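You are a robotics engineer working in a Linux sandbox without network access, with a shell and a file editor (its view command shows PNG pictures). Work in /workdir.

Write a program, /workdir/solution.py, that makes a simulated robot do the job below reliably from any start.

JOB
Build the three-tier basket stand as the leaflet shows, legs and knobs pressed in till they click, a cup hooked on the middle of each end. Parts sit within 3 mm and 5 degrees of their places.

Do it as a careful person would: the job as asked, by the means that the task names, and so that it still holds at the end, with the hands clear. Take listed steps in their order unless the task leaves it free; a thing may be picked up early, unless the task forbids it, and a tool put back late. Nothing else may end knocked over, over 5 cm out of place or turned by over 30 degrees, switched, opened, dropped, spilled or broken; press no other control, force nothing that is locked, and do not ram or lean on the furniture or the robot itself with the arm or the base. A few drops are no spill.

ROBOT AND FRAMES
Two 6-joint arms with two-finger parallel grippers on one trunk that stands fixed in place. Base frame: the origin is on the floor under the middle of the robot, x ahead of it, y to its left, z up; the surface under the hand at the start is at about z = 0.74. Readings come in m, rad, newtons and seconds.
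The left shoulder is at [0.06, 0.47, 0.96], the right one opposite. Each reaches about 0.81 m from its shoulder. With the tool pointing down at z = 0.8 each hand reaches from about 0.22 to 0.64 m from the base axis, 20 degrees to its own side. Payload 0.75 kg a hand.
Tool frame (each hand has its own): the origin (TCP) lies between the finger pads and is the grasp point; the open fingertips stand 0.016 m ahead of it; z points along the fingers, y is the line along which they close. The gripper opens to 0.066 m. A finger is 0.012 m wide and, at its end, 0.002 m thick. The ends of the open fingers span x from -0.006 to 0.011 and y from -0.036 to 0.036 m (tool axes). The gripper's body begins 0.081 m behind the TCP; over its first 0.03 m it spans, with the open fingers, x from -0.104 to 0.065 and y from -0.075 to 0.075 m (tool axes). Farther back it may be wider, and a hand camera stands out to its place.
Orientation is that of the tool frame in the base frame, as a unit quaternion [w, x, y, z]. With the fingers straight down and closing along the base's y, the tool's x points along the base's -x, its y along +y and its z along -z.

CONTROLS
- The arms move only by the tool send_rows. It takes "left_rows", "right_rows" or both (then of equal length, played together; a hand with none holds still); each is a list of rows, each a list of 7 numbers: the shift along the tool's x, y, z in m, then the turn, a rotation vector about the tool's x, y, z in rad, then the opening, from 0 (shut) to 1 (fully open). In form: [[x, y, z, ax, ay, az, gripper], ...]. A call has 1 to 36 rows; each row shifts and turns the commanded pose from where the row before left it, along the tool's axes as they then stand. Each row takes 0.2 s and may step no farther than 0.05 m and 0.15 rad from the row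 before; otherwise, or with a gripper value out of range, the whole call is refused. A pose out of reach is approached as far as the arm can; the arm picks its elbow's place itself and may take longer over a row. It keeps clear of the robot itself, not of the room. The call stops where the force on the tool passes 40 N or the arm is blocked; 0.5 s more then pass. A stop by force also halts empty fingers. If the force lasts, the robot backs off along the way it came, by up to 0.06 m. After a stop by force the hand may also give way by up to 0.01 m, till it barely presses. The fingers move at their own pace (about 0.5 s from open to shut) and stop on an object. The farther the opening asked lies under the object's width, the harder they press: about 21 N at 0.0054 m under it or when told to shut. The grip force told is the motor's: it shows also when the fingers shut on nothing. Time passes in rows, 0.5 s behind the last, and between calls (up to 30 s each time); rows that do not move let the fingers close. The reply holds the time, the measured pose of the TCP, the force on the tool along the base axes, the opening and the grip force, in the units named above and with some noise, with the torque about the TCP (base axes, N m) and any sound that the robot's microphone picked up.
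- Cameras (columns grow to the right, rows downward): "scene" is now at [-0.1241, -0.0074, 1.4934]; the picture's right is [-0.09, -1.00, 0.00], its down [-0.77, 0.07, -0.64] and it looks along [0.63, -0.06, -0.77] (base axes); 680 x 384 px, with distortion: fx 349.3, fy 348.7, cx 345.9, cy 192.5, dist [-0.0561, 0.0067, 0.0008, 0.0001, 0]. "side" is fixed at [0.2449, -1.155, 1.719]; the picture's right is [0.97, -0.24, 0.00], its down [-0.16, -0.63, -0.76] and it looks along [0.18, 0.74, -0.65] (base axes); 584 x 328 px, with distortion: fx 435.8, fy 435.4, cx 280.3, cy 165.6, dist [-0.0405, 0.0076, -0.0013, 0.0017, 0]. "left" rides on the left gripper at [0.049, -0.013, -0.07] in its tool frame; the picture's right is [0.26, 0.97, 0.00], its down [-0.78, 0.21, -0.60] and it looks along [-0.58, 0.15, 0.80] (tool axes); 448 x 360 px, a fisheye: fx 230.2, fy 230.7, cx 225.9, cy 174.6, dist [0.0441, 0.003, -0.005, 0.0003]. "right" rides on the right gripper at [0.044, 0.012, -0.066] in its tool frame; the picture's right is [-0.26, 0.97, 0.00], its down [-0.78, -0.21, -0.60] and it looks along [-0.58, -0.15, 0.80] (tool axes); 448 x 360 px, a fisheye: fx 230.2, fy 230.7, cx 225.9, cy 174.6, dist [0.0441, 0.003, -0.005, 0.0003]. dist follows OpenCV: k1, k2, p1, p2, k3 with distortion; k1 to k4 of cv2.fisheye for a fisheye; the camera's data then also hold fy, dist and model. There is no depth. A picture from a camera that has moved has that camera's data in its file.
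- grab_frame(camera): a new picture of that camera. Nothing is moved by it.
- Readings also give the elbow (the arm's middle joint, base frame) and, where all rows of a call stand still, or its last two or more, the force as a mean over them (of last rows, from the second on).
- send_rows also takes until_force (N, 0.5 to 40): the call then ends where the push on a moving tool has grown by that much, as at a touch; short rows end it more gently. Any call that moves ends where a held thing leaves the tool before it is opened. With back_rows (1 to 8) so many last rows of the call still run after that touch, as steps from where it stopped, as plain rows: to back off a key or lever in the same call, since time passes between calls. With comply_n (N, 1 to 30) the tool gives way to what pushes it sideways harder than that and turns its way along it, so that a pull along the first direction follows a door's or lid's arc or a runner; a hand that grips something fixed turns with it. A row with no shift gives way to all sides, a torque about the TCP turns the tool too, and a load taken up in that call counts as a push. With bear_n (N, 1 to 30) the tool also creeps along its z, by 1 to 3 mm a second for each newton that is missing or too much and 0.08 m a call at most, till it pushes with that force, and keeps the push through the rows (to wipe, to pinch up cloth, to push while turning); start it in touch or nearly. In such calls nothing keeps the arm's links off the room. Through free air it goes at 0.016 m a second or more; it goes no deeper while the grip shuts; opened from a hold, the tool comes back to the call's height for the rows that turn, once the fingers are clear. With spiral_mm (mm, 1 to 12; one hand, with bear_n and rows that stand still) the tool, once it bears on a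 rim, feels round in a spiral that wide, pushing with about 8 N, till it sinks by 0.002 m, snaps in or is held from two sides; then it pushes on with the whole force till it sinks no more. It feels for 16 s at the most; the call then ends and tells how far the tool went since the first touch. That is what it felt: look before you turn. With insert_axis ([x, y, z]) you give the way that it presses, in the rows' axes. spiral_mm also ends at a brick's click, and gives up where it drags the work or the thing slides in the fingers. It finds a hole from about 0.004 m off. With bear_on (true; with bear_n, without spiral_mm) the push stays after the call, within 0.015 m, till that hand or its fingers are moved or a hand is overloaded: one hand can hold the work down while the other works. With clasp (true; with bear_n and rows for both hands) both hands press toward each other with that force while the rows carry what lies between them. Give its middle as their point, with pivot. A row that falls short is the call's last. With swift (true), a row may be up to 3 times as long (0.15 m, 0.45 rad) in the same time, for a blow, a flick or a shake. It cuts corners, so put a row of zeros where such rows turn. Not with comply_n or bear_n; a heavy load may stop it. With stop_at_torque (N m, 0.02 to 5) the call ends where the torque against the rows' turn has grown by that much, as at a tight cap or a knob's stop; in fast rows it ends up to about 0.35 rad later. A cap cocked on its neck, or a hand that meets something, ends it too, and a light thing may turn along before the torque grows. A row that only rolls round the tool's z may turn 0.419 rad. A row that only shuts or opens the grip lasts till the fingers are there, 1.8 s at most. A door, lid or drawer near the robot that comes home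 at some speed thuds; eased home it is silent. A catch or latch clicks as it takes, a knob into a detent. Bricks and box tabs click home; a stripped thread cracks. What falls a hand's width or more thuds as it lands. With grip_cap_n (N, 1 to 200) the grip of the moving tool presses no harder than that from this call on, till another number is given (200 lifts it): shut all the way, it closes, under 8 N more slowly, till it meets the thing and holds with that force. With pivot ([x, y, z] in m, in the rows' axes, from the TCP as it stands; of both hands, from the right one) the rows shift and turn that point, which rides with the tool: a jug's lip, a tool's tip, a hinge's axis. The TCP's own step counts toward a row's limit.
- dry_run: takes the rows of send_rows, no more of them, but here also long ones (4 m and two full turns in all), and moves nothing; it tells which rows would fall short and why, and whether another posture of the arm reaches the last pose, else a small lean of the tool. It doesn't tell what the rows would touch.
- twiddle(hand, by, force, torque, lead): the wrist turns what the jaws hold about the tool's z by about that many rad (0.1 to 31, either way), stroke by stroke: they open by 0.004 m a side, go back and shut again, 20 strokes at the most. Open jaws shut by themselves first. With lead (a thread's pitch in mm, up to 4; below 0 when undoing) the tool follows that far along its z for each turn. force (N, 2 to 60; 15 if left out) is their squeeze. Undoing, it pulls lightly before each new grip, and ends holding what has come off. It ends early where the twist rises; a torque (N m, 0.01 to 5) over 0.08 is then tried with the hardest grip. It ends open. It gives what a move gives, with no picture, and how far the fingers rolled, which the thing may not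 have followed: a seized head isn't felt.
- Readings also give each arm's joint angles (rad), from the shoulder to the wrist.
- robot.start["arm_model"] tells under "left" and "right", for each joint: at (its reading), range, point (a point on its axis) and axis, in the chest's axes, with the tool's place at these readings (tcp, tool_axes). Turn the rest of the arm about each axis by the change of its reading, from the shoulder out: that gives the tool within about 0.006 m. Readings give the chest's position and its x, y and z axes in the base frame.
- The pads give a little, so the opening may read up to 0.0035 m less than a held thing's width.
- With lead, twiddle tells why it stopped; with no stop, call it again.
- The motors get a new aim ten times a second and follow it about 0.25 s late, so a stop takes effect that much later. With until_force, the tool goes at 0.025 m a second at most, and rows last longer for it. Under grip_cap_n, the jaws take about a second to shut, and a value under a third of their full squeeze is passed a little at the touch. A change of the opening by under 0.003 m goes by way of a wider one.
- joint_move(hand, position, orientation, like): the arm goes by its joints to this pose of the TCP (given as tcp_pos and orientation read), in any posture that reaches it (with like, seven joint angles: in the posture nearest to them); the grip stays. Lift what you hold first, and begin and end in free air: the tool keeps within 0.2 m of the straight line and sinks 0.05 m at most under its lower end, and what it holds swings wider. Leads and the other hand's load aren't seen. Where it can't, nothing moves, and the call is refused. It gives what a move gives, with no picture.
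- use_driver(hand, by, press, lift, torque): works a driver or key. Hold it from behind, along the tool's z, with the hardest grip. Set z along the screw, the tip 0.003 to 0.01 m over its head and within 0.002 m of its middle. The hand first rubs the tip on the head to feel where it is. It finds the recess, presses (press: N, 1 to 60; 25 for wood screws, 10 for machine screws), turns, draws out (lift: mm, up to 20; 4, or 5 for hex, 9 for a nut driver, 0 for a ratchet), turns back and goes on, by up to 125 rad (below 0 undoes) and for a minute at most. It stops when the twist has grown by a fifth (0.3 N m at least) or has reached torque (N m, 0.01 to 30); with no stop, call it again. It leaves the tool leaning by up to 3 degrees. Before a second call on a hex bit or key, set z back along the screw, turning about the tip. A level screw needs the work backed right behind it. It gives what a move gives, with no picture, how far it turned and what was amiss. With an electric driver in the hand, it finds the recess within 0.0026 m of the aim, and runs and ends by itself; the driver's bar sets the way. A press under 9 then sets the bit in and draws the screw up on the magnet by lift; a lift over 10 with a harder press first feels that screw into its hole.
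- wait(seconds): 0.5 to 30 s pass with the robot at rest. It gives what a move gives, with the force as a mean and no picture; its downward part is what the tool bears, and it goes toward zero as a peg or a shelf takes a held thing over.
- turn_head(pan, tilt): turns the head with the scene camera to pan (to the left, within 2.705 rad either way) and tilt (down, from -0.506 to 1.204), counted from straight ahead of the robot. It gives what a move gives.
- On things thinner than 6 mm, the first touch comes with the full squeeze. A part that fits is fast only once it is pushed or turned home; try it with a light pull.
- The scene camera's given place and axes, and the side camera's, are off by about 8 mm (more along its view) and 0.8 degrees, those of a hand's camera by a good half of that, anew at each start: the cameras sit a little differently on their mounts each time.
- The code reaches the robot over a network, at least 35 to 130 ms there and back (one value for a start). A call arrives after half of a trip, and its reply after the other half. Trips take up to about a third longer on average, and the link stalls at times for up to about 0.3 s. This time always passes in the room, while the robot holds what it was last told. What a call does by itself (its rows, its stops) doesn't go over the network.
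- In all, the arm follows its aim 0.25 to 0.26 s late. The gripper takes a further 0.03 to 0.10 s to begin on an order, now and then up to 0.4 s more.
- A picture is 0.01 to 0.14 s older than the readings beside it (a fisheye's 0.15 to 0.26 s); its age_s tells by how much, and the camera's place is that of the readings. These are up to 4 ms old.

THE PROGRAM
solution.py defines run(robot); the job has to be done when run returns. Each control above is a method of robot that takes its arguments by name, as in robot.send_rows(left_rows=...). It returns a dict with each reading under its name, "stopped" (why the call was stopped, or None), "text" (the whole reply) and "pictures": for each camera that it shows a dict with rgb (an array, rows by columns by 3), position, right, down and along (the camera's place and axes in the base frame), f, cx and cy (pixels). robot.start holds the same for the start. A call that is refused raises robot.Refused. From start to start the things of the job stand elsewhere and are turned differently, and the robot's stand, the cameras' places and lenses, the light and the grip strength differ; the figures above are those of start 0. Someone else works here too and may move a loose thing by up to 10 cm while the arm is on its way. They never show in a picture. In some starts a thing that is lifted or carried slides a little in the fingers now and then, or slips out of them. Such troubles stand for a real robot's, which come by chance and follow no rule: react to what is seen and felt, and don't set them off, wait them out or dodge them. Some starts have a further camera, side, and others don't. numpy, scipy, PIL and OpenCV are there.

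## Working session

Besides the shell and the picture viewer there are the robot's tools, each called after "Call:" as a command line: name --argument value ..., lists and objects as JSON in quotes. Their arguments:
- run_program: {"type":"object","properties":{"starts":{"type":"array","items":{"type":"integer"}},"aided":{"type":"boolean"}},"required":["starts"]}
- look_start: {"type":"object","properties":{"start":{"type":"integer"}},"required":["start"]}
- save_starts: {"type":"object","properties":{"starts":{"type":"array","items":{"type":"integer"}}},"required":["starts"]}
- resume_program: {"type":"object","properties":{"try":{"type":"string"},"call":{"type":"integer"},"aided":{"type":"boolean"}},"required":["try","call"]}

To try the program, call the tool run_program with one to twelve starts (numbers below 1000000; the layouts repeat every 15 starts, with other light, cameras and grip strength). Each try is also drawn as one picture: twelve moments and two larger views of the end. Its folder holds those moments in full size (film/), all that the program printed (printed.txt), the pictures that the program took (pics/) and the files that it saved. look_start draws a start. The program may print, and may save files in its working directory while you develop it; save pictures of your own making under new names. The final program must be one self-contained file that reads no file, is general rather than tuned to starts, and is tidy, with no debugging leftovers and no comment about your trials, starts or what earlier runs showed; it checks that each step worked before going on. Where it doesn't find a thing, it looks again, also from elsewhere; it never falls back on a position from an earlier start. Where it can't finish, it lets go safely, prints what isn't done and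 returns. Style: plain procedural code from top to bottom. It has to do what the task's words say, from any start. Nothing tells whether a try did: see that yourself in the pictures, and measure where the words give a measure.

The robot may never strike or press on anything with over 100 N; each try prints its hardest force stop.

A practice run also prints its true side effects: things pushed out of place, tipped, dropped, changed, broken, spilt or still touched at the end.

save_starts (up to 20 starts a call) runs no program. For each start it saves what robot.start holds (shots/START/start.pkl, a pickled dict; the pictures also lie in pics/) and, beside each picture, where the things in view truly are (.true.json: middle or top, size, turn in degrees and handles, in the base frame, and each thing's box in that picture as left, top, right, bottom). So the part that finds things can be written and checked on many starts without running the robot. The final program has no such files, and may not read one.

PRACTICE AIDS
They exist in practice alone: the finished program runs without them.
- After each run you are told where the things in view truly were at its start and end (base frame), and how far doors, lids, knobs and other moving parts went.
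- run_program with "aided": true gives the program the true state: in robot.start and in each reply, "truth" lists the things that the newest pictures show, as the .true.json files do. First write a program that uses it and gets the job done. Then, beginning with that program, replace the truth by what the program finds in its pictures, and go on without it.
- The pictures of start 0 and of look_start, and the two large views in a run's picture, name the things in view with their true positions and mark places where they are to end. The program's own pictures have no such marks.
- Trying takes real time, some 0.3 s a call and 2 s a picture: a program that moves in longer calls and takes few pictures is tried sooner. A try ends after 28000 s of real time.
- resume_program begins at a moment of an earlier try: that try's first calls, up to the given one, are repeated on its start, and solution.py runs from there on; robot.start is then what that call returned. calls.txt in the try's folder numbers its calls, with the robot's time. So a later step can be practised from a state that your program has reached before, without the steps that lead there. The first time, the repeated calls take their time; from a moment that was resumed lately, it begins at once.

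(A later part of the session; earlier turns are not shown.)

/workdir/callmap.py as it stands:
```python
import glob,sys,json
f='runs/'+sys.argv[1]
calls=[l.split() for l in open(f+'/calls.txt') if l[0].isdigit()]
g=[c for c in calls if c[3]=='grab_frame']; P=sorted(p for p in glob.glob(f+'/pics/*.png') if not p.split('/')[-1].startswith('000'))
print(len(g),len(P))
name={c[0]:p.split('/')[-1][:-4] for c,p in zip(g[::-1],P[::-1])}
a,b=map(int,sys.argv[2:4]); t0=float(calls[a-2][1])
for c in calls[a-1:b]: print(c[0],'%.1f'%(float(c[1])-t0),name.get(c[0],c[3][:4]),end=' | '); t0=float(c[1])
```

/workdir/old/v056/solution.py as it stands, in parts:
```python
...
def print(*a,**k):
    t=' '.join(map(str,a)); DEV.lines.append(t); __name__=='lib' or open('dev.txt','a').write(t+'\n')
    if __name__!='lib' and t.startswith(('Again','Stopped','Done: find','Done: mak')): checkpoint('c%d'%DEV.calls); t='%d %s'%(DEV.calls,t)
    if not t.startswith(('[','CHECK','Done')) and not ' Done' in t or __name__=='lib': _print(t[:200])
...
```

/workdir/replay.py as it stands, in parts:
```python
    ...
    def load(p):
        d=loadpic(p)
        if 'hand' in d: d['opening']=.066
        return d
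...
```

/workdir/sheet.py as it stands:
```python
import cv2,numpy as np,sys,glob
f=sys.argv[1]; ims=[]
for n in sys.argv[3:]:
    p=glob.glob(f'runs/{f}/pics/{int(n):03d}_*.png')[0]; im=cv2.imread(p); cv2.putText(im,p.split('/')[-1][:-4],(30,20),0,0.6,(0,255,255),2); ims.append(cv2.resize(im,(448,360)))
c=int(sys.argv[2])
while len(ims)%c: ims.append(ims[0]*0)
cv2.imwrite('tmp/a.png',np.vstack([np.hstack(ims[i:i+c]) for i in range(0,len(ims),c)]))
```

```bash
cd /workdir && python3 callmap.py 083_start178 340 505; echo; echo; awk '$2>291 && $2<452' runs/083_start181/calls.txt | head -1;  awk '$2>291 && $2<452' runs/083_start181/calls.txt | tail -1; python3 callmap.py 083_start181 165 300
```

```text
126 126
340 0.0 381_right | 341 1.9 send | 342 4.1 send | 343 0.0 384_right | 344 5.3 send | 345 0.0 386_right | 346 2.2 send | 347 0.9 send | 348 1.2 send | 349 1.1 send | 350 1.0 send | 351 1.0 send | 352 1.1 send | 353 1.0 send | 354 1.1 send | 355 1.4 send | 356 2.2 send | 357 0.0 398_right | 358 8.6 send | 359 0.8 send | 360 0.0 402_right | 361 1.4 send | 362 0.9 send | 363 1.0 send | 364 0.9 send | 365 1.0 send | 366 1.2 send | 367 1.1 send | 368 1.2 send | 369 1.1 send | 370 0.1 412_right | 371 1.1 send | 372 1.3 send | 373 2.2 send | 374 3.0 send | 375 0.0 417_right | 376 4.2 send | 377 1.4 send | 378 5.8 send | 379 0.0 421_left | 380 1.2 send | 381 1.0 send | 382 1.1 send | 383 1.2 send | 384 1.1 send | 385 1.2 send | 386 1.3 send | 387 2.4 send | 388 0.0 431_left | 389 5.7 send | 390 0.0 433_left | 391 2.9 send | 392 0.1 435_left | 393 1.2 send | 394 0.9 send | 395 1.0 send | 396 0.9 send | 397 1.0 send | 398 0.9 send | 399 1.0 send | 400 1.2 send | 401 1.1 send | 402 1.4 send | 403 2.1 send | 404 4.8 send | 405 1.1 send | 406 5.6 send | 407 0.0 451_right | 408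 1.2 send | 409 1.0 send | 410 1.1 send | 411 1.2 send | 412 1.1 send | 413 1.0 send | 414 1.3 send | 415 2.2 send | 416 0.1 460_right | 417 2.8 send | 418 0.7 join | 419 1.6 send | 420 3.6 send | 421 0.1 465_right | 422 2.2 send | 423 0.1 467_right | 424 4.0 send | 425 0.1 469_right | 426 6.8 send | 427 0.0 472_right | 428 5.6 send | 429 3.2 send | 430 0.1 475_right | 431 2.0 send | 432 0.9 send | 433 1.0 send | 434 1.2 send | 435 0.9 send | 436 1.0 send | 437 1.3 send | 438 2.2 send | 439 0.0 484_right | 440 6.4 send | 441 0.0 486_right | 442 2.3 send | 443 0.0 488_right | 444 4.0 send | 445 1.0 send | 446 1.1 send | 447 1.2 send | 448 1.0 send | 449 0.9 send | 450 1.0 send | 451 0.9 send | 452 1.0 send | 453 1.0 send | 454 1.3 send | 455 2.2 send | 456 7.1 send | 457 0.0 503_right | 458 2.0 send | 459 1.0 send | 460 1.2 send | 461 1.1 send | 462 1.2 send | 463 1.1 send | 464 1.4 send | 465 2.2 send | 466 0.0 512_right | 467 5.4 send | 468 0.0 514_right | 469 2.3 send | 470 0.1 516_right | 471 2.0 send | 472 1.2 send | 473 1.1 send | 474 1.0 send | 475 0.9 send | 476 1.2 send | 477 1.0 send | 478 1.1 send | 479 3.8 send | 480 1.9 send | 481 2.0 send | 482 1.0 send | 483 1.3 send | 484 2.2 send | 485 5.4 send | 486 0.1 533_right | 487 1.9 send | 488 1.0 send | 489 1.2 send | 490 1.1 send | 491 1.0 send | 492 0.9 send | 493 1.4 send | 494 2.1 send | 495 0.1 542_right | 496 3.2 send | 497 0.7 join | 498 1.6 send | 499 2.6 send | 500 0.1 548_right | 501 2.2 send | 502 0.1 550_right | 503 4.3 send | 504 0.0 552_right | 505 7.0 send | 

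163 291.6 s send_rows
264 451.2 s send_rows
133 133
165 1.0 send | 166 1.2 send | 167 1.3 send | 168 1.4 send | 169 2.4 send | 170 0.1 199_left | 171 3.4 send | 172 0.1 201_left | 173 1.6 send | 174 0.1 203_left | 175 2.4 send | 176 1.0 send | 177 1.0 send | 178 1.1 send | 179 1.1 send | 180 1.2 send | 181 4.2 send | 182 1.0 send | 183 1.0 send | 184 1.0 send | 185 1.4 send | 186 2.3 send | 187 4.8 send | 188 1.4 send | 189 3.9 send | 190 0.1 221_right | 191 1.9 send | 192 3.7 send | 193 0.1 224_right | 194 2.9 send | 195 0.1 227_right | 196 1.4 send | 197 1.0 send | 198 1.2 send | 199 1.2 send | 200 1.2 send | 201 1.2 send | 202 1.4 send | 203 2.6 send | 204 0.1 236_right | 205 4.2 send | 206 0.1 238_right | 207 2.2 send | 208 1.1 send | 209 1.0 send | 210 1.0 send | 211 1.0 send | 212 1.0 send | 213 1.0 send | 214 1.2 send | 215 1.0 send | 216 0.1 249_right | 217 1.5 send | 218 1.4 send | 219 2.2 send | 220 3.5 send | 221 0.1 254_right | 222 1.9 send | 223 4.0 send | 224 0.1 258_right | 225 2.0 send | 226 1.2 send | 227 1.3 send | 228 1.0 send | 229 1.2 send | 230 1.2 send | 231 1.4 send | 232 2.4 send | 233 0.1 267_right | 234 4.7 send | 235 0.2 269_right | 236 2.8 send | 237 0.1 271_right | 238 3.3 send | 239 1.0 send | 240 1.2 send | 241 1.0 send | 242 1.0 send | 243 4.0 send | 244 1.0 send | 245 1.2 send | 246 4.3 send | 247 1.2 send | 248 2.0 send | 249 2.2 send | 250 1.2 send | 251 1.2 send | 252 2.2 send | 253 0.1 289_right | 254 2.4 send | 255 2.3 send | 256 0.1 292_right | 257 3.4 send | 258 0.1 294_right | 259 3.7 send | 260 0.1 296_right | 261 3.9 send | 262 0.1 298_right | 263 2.5 send | 264 1.0 send | 265 1.0 send | 266 1.0 send | 267 1.0 send | 268 1.0 send | 269 1.0 send | 270 1.2 send | 271 1.3 send | 272 1.4 send | 273 2.2 send | 274 3.7 send | 275 4.2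 send | 276 0.1 313_left | 277 2.1 send | 278 1.0 send | 279 1.2 send | 280 1.4 send | 281 1.2 send | 282 1.2 send | 283 1.5 send | 284 2.4 send | 285 0.1 323_left | 286 4.0 send | 287 0.1 325_left | 288 3.0 send | 289 0.1 327_left | 290 2.6 send | 291 2.0 send | 292 1.3 send | 293 2.2 send | 294 1.2 send | 295 4.2 send | 296 1.2 send | 297 1.0 send | 298 4.8 send | 299 1.3 send | 300 1.2 send | 
```

```bash
cd /workdir && python3 sheet.py 083_start178 4 451 460 465 467 469 472 475 484 533 542 548 550 && cp tmp/a.png tmp/b.png && python3 sheet.py 083_start181 4 258 267 269 271 289 292 294 296 && grep -n "^def press_in" -A62 solution.py
```

```text
2046:def press_in(arm, basket, corner):
2047-    """Presses the held leg or knob into a basket's tube till it clicks."""
2048-    part = arm.held
2049-    if "snap" not in heard:
2050-        locate_basket(arm, basket, app(basket.pose, TUBES[corner] * 0.5))
2051-        travel(arm, moved(pose_to_set(arm, seat(basket, corner)), 0.028 * EZ))
2052-        check_load(arm)
2053-        goal = pose_to_set(arm, seat(basket, corner))
2054-        line_up(arm, moved(goal, 0.015 * EZ), EZ, arm.in_hand[:3, 3])
2055-        entered = sink(arm, moved(goal, 0.002 * EZ), 3)
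2056-        if not entered:
2057-            relax(arm)
2058-        elif not press_home(arm) and (part.kind == "knob" or stands_upright(arm, seat(basket, corner))):
2059-            grip_higher(arm)
2060-            press_home(arm)
2061-        if "snap" not in heard:
2062-            slide(arm, moved(true_pose(arm), 0.014 * EZ))
2063-            if "snap" not in heard:
2064-                raise Setback("the %s %s" % (part.name, "didn't click" if entered else "missed its hole"))
2065-            advance(arm, goal)
2066-    leave_clicked(arm, seat(basket, corner))
2067-
2068-
2069-def highest_tube(pose, place):
2070-    """How far the highest of a basket's tubes is above its place."""
2071-    return (app(pose, TUBES) - app(place, TUBES))[:, 2].max()
2072-
2073-
2074-def stack(arm, lower):
2075-    """Sets the held basket on the legs that stand in the lower one; puts it back if it misses one."""
2076-    basket, place = arm.held, moved(lower.pose, TIER * EZ)
2077-    travel(arm, moved(pose_to_set(arm, place), 0.04 * EZ))
2078-    check_load(arm)
2079-    goal = pose_to_set(arm, place)
2080-    place = goal @ arm.in_hand
2081-    line_up(arm, moved(goal, 0.019 * EZ), EZ, arm.in_hand[:3, 3])
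2082-    sink(arm, moved(goal, 0.001 * EZ), 2)
2083-    check_load(arm)
2084-    if highest_tube(true_pose(arm) @ arm.in_hand, place) > 0.008:
2085-        slide(arm, moved(goal, 0.04 * EZ))
2086-        put_away(arm)
2087-        raise Setback("the %s missed a leg" % basket.name)
2088-    let_go(arm, place)
2089-    sighting = sight(arm, basket, place)
2090-    if sighting is None or highest_tube(eye(sighting.picture) @ sighting.pose, place) > 0.006:
2091-        raise Setback("the %s doesn't sit on its legs" % basket.name)
2092-    basket.fitted = True
2093-    shift_to(basket, levelled(sighting))
2094-
2095-
2096-def is_lifted(arm, basket, point):
2097-    """Whether the hand's picture shows a point of a basket above its place."""
2098-    sighting = see_basket(snap(arm), basket.colour, basket.pose)
2099-    if sighting is None or sighting.count[0] < 15:
2100-        return False
2101-    return app(eye(sighting.picture) @ sighting.pose @ inv(basket.pose), point)[2] > point[2] + 0.005
2102-
2103-
2104-def hang(arm, basket, end):
2105-    """Hooks the held cup over a basket's end: brings its side against the wall, and lowers it along that."""
2106-    cup, place = arm.held, hanger(basket, end)
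2107-    outward, hook = -place[:3, 0], frame(p=[CUP_HALF[0], 0, CUP_HEIGHT])
2108-    tipped = place @ hook @ frame(rot_y(0.025)) @ inv(hook)
```

View /workdir/tmp/b.png

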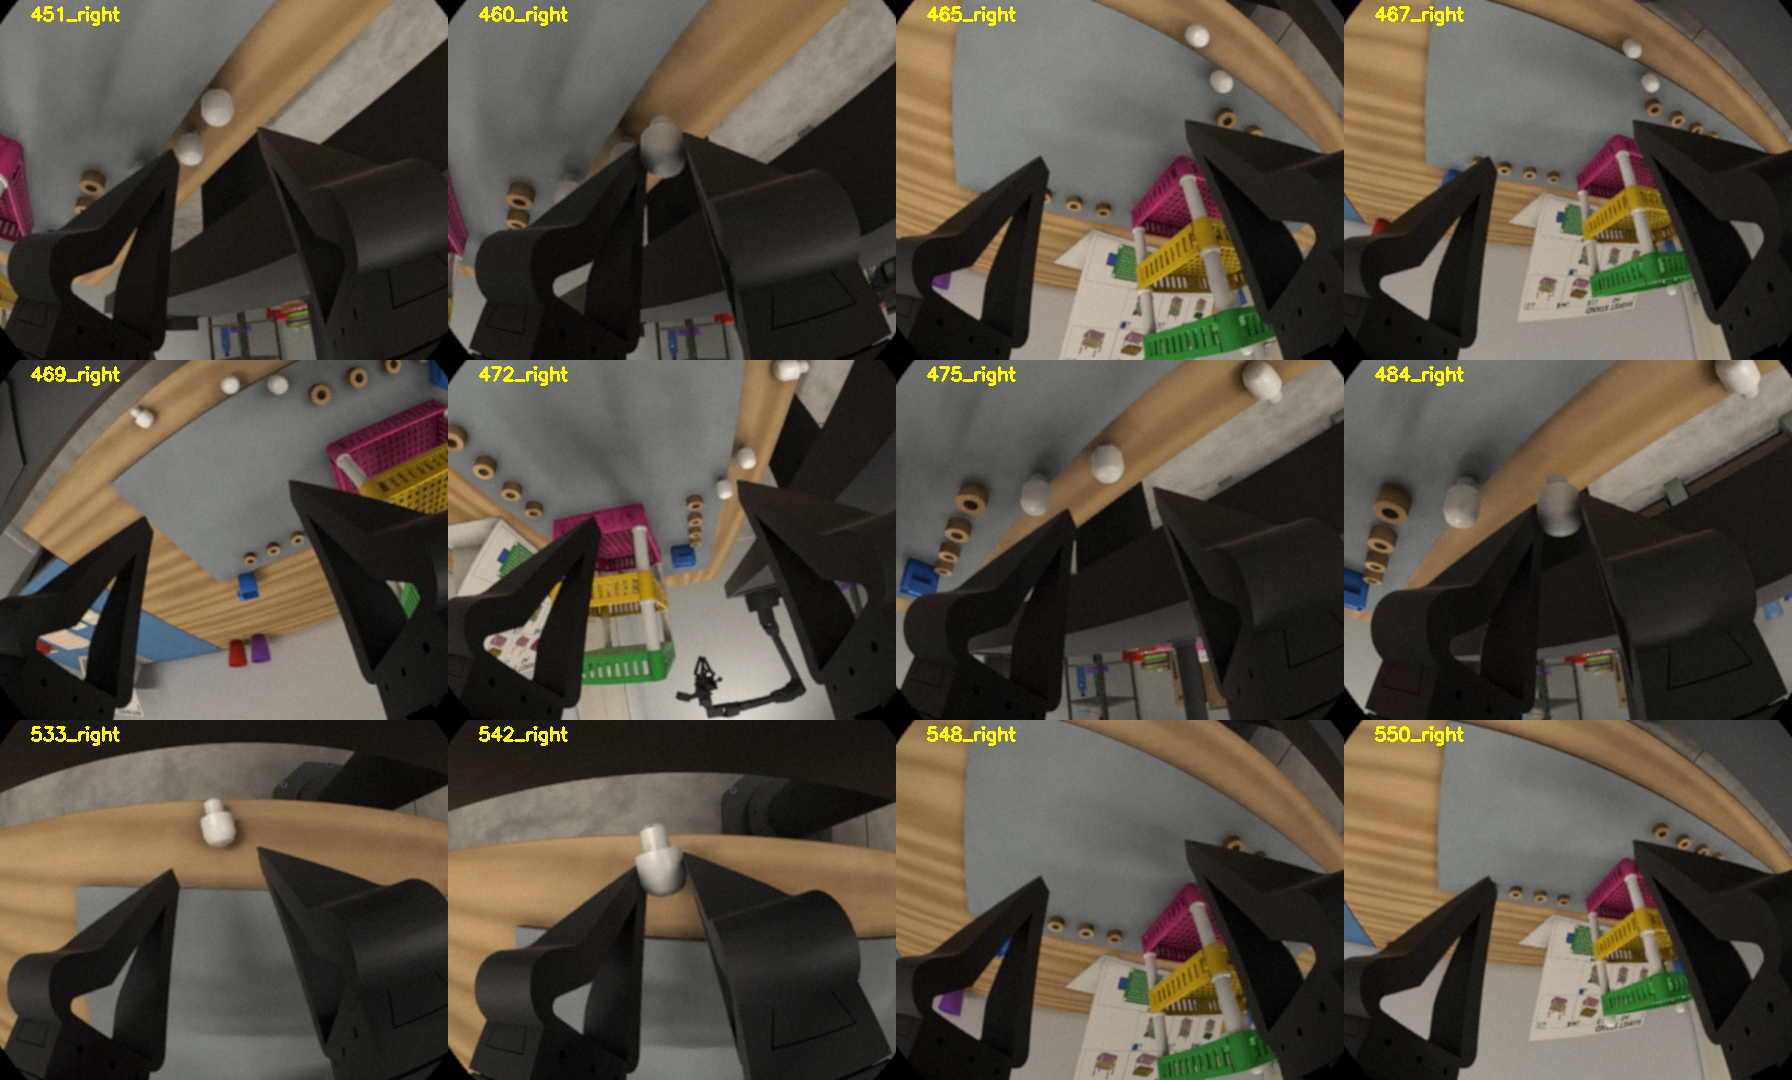

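View /workdir/tmp/a.png

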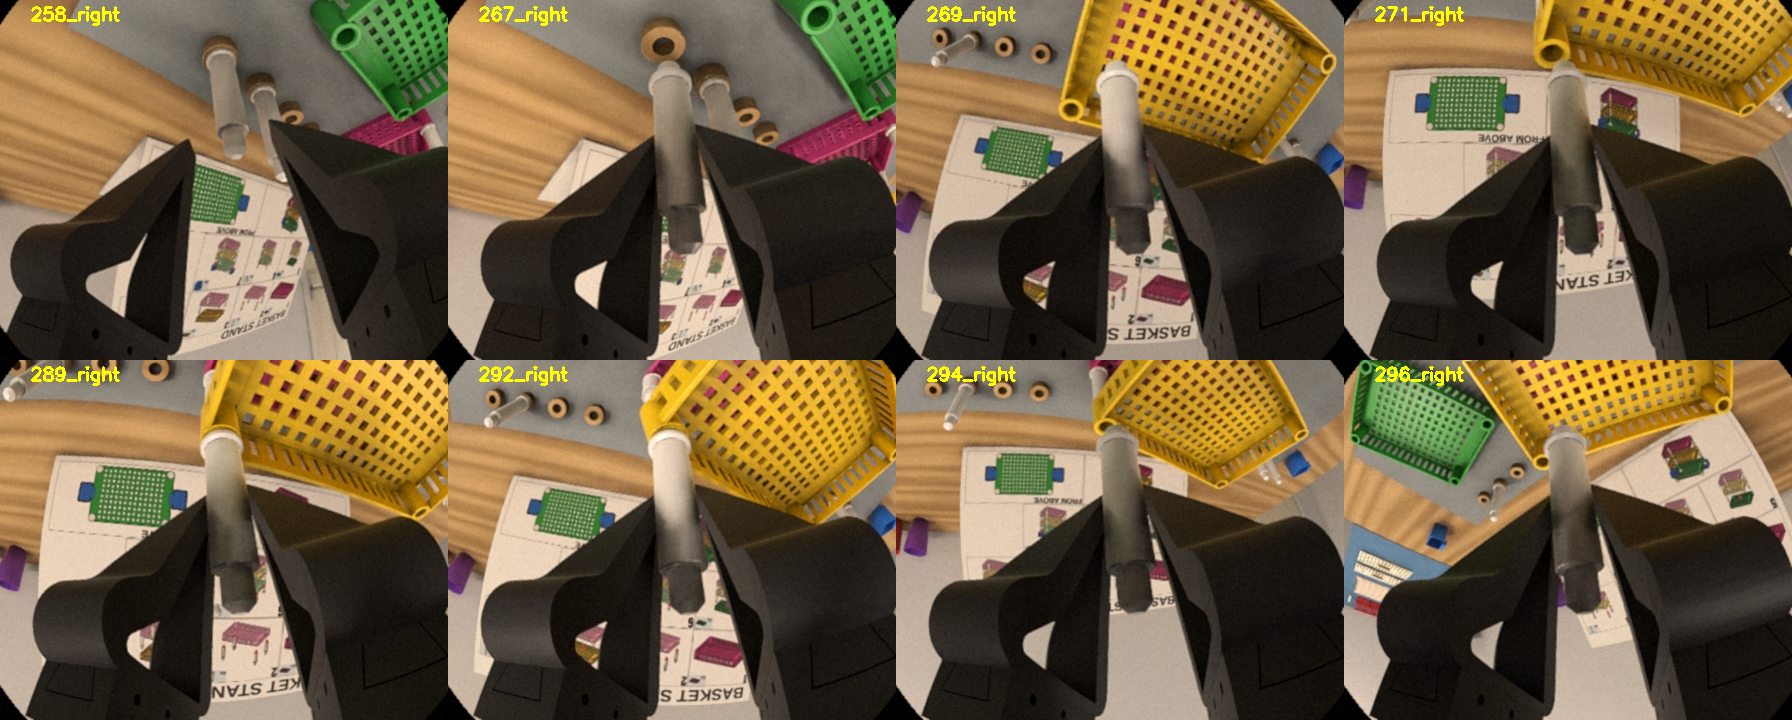

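```bash
cd /workdir && cat > tmp/m181.py <<'EOF'
import json, numpy as np, cv2
def ray_hit(n,uv,z):
    d=json.load(open(f'runs/083_start181/pics/{n}_right.json'))
    K=np.array([[d['f'],0,d['cx']],[0,d.get('fy',d['f']),d['cy']],[0,0,1]])
    p=cv2.fisheye.undistortPoints(np.array([[uv]],float),K,np.array(d['dist'][:4],float))[0,0]
    r=p[0]*np.array(d['right'])+p[1]*np.array(d['down'])+np.array(d['along']); o=np.array(d['position'])
    return o+r*(z-o[2])/r[2]
z=0.882
for n,a,b in ((269,(1072-896,108),(1328-896,63)),(271,(1552-1344,50),(1747-1344,108)),(294,(1102-896,427-360),(1220-896,482-360))):
    A,B=ray_hit(n,a,z),ray_hit(n,b,z)
    print(n,A.round(3),B.round(3),'length %.3f'%np.linalg.norm(B-A),'heading %.1f'%np.degrees(np.arctan2(*(B-A)[1::-1])))
EOF
python3 tmp/m181.py; cmp solution.py runs/083_start182/solution.py && echo same_as_run; grep -n "^import\|^from" solution.py; grep -n -i "truth\|open(\|pickle\|\.load(\|start [0-9]\|trial\|debug\|TODO\|#" solution.py | head -20; sed -n 1,16p solution.py
```

```text
269 [ 0.549 -0.194  0.882] [0.442 0.013 0.882] length 0.233 heading 117.5
271 [ 0.556 -0.197  0.882] [0.582 0.011 0.882] length 0.209 heading 82.7
294 [ 0.506 -0.195  0.882] [ 0.575 -0.014  0.882] length 0.193 heading 69.1
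same_as_run
2:import itertools
3:from types import SimpleNamespace
5:import cv2
6:import numpy as np
7:from scipy.optimize import linear_sum_assignment
8:from scipy.spatial import ConvexHull
9:from scipy.spatial.distance import cdist
10:from scipy.spatial.transform import Rotation
12:# ---------------------------------------------------------------- geometry
104:# ---------------------------------------------------------------- arms
396:# ---------------------------------------------------------------- pictures
483:# ---------------------------------------------------------------- seeing baskets
557:        trial = guess @ frame(p=[*(phase * GRID_PITCH), 0])
558:        found = holes[match(picture, image, trial, holes, EX, EY, HOLE_STENCIL, 7)[0]]
562:            seeds.append((merit.max(), trial, found[merit.argmax()]))
575:    trials = []
578:            trial = M @ frame(p=[*(d * GRID_PITCH), 0])
579:            kind = basket_marks(picture, image, trial, 3)[2]
580:            doubt = 4 * np.tanh((apart(trial, guess) / 0.012) ** 2)
581:            trials.append((vote + 6 * (kind == 1).sum() + 0.5 * (kind == 2).sum() - doubt, trial))
582:    return max(trials, key=lambda t: t[0])[1]
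600:# ---------------------------------------------------------------- calibration
671:# ---------------------------------------------------------------- the parts and the room
827:# ---------------------------------------------------------------- planning
996:# ---------------------------------------------------------------- seeing small parts
1139:# ---------------------------------------------------------------- looking
1458:# ---------------------------------------------------------------- finding the parts
1694:# ---------------------------------------------------------------- taking and setting down
"""Builds the three-tier basket stand: legs, yellow basket, legs, green basket, knobs, cups."""
import itertools
from types import SimpleNamespace

import cv2
import numpy as np
from scipy.optimize import linear_sum_assignment
from scipy.spatial import ConvexHull
from scipy.spatial.distance import cdist
from scipy.spatial.transform import Rotation

# ---------------------------------------------------------------- geometry

EX, EY, EZ = np.eye(3)
```

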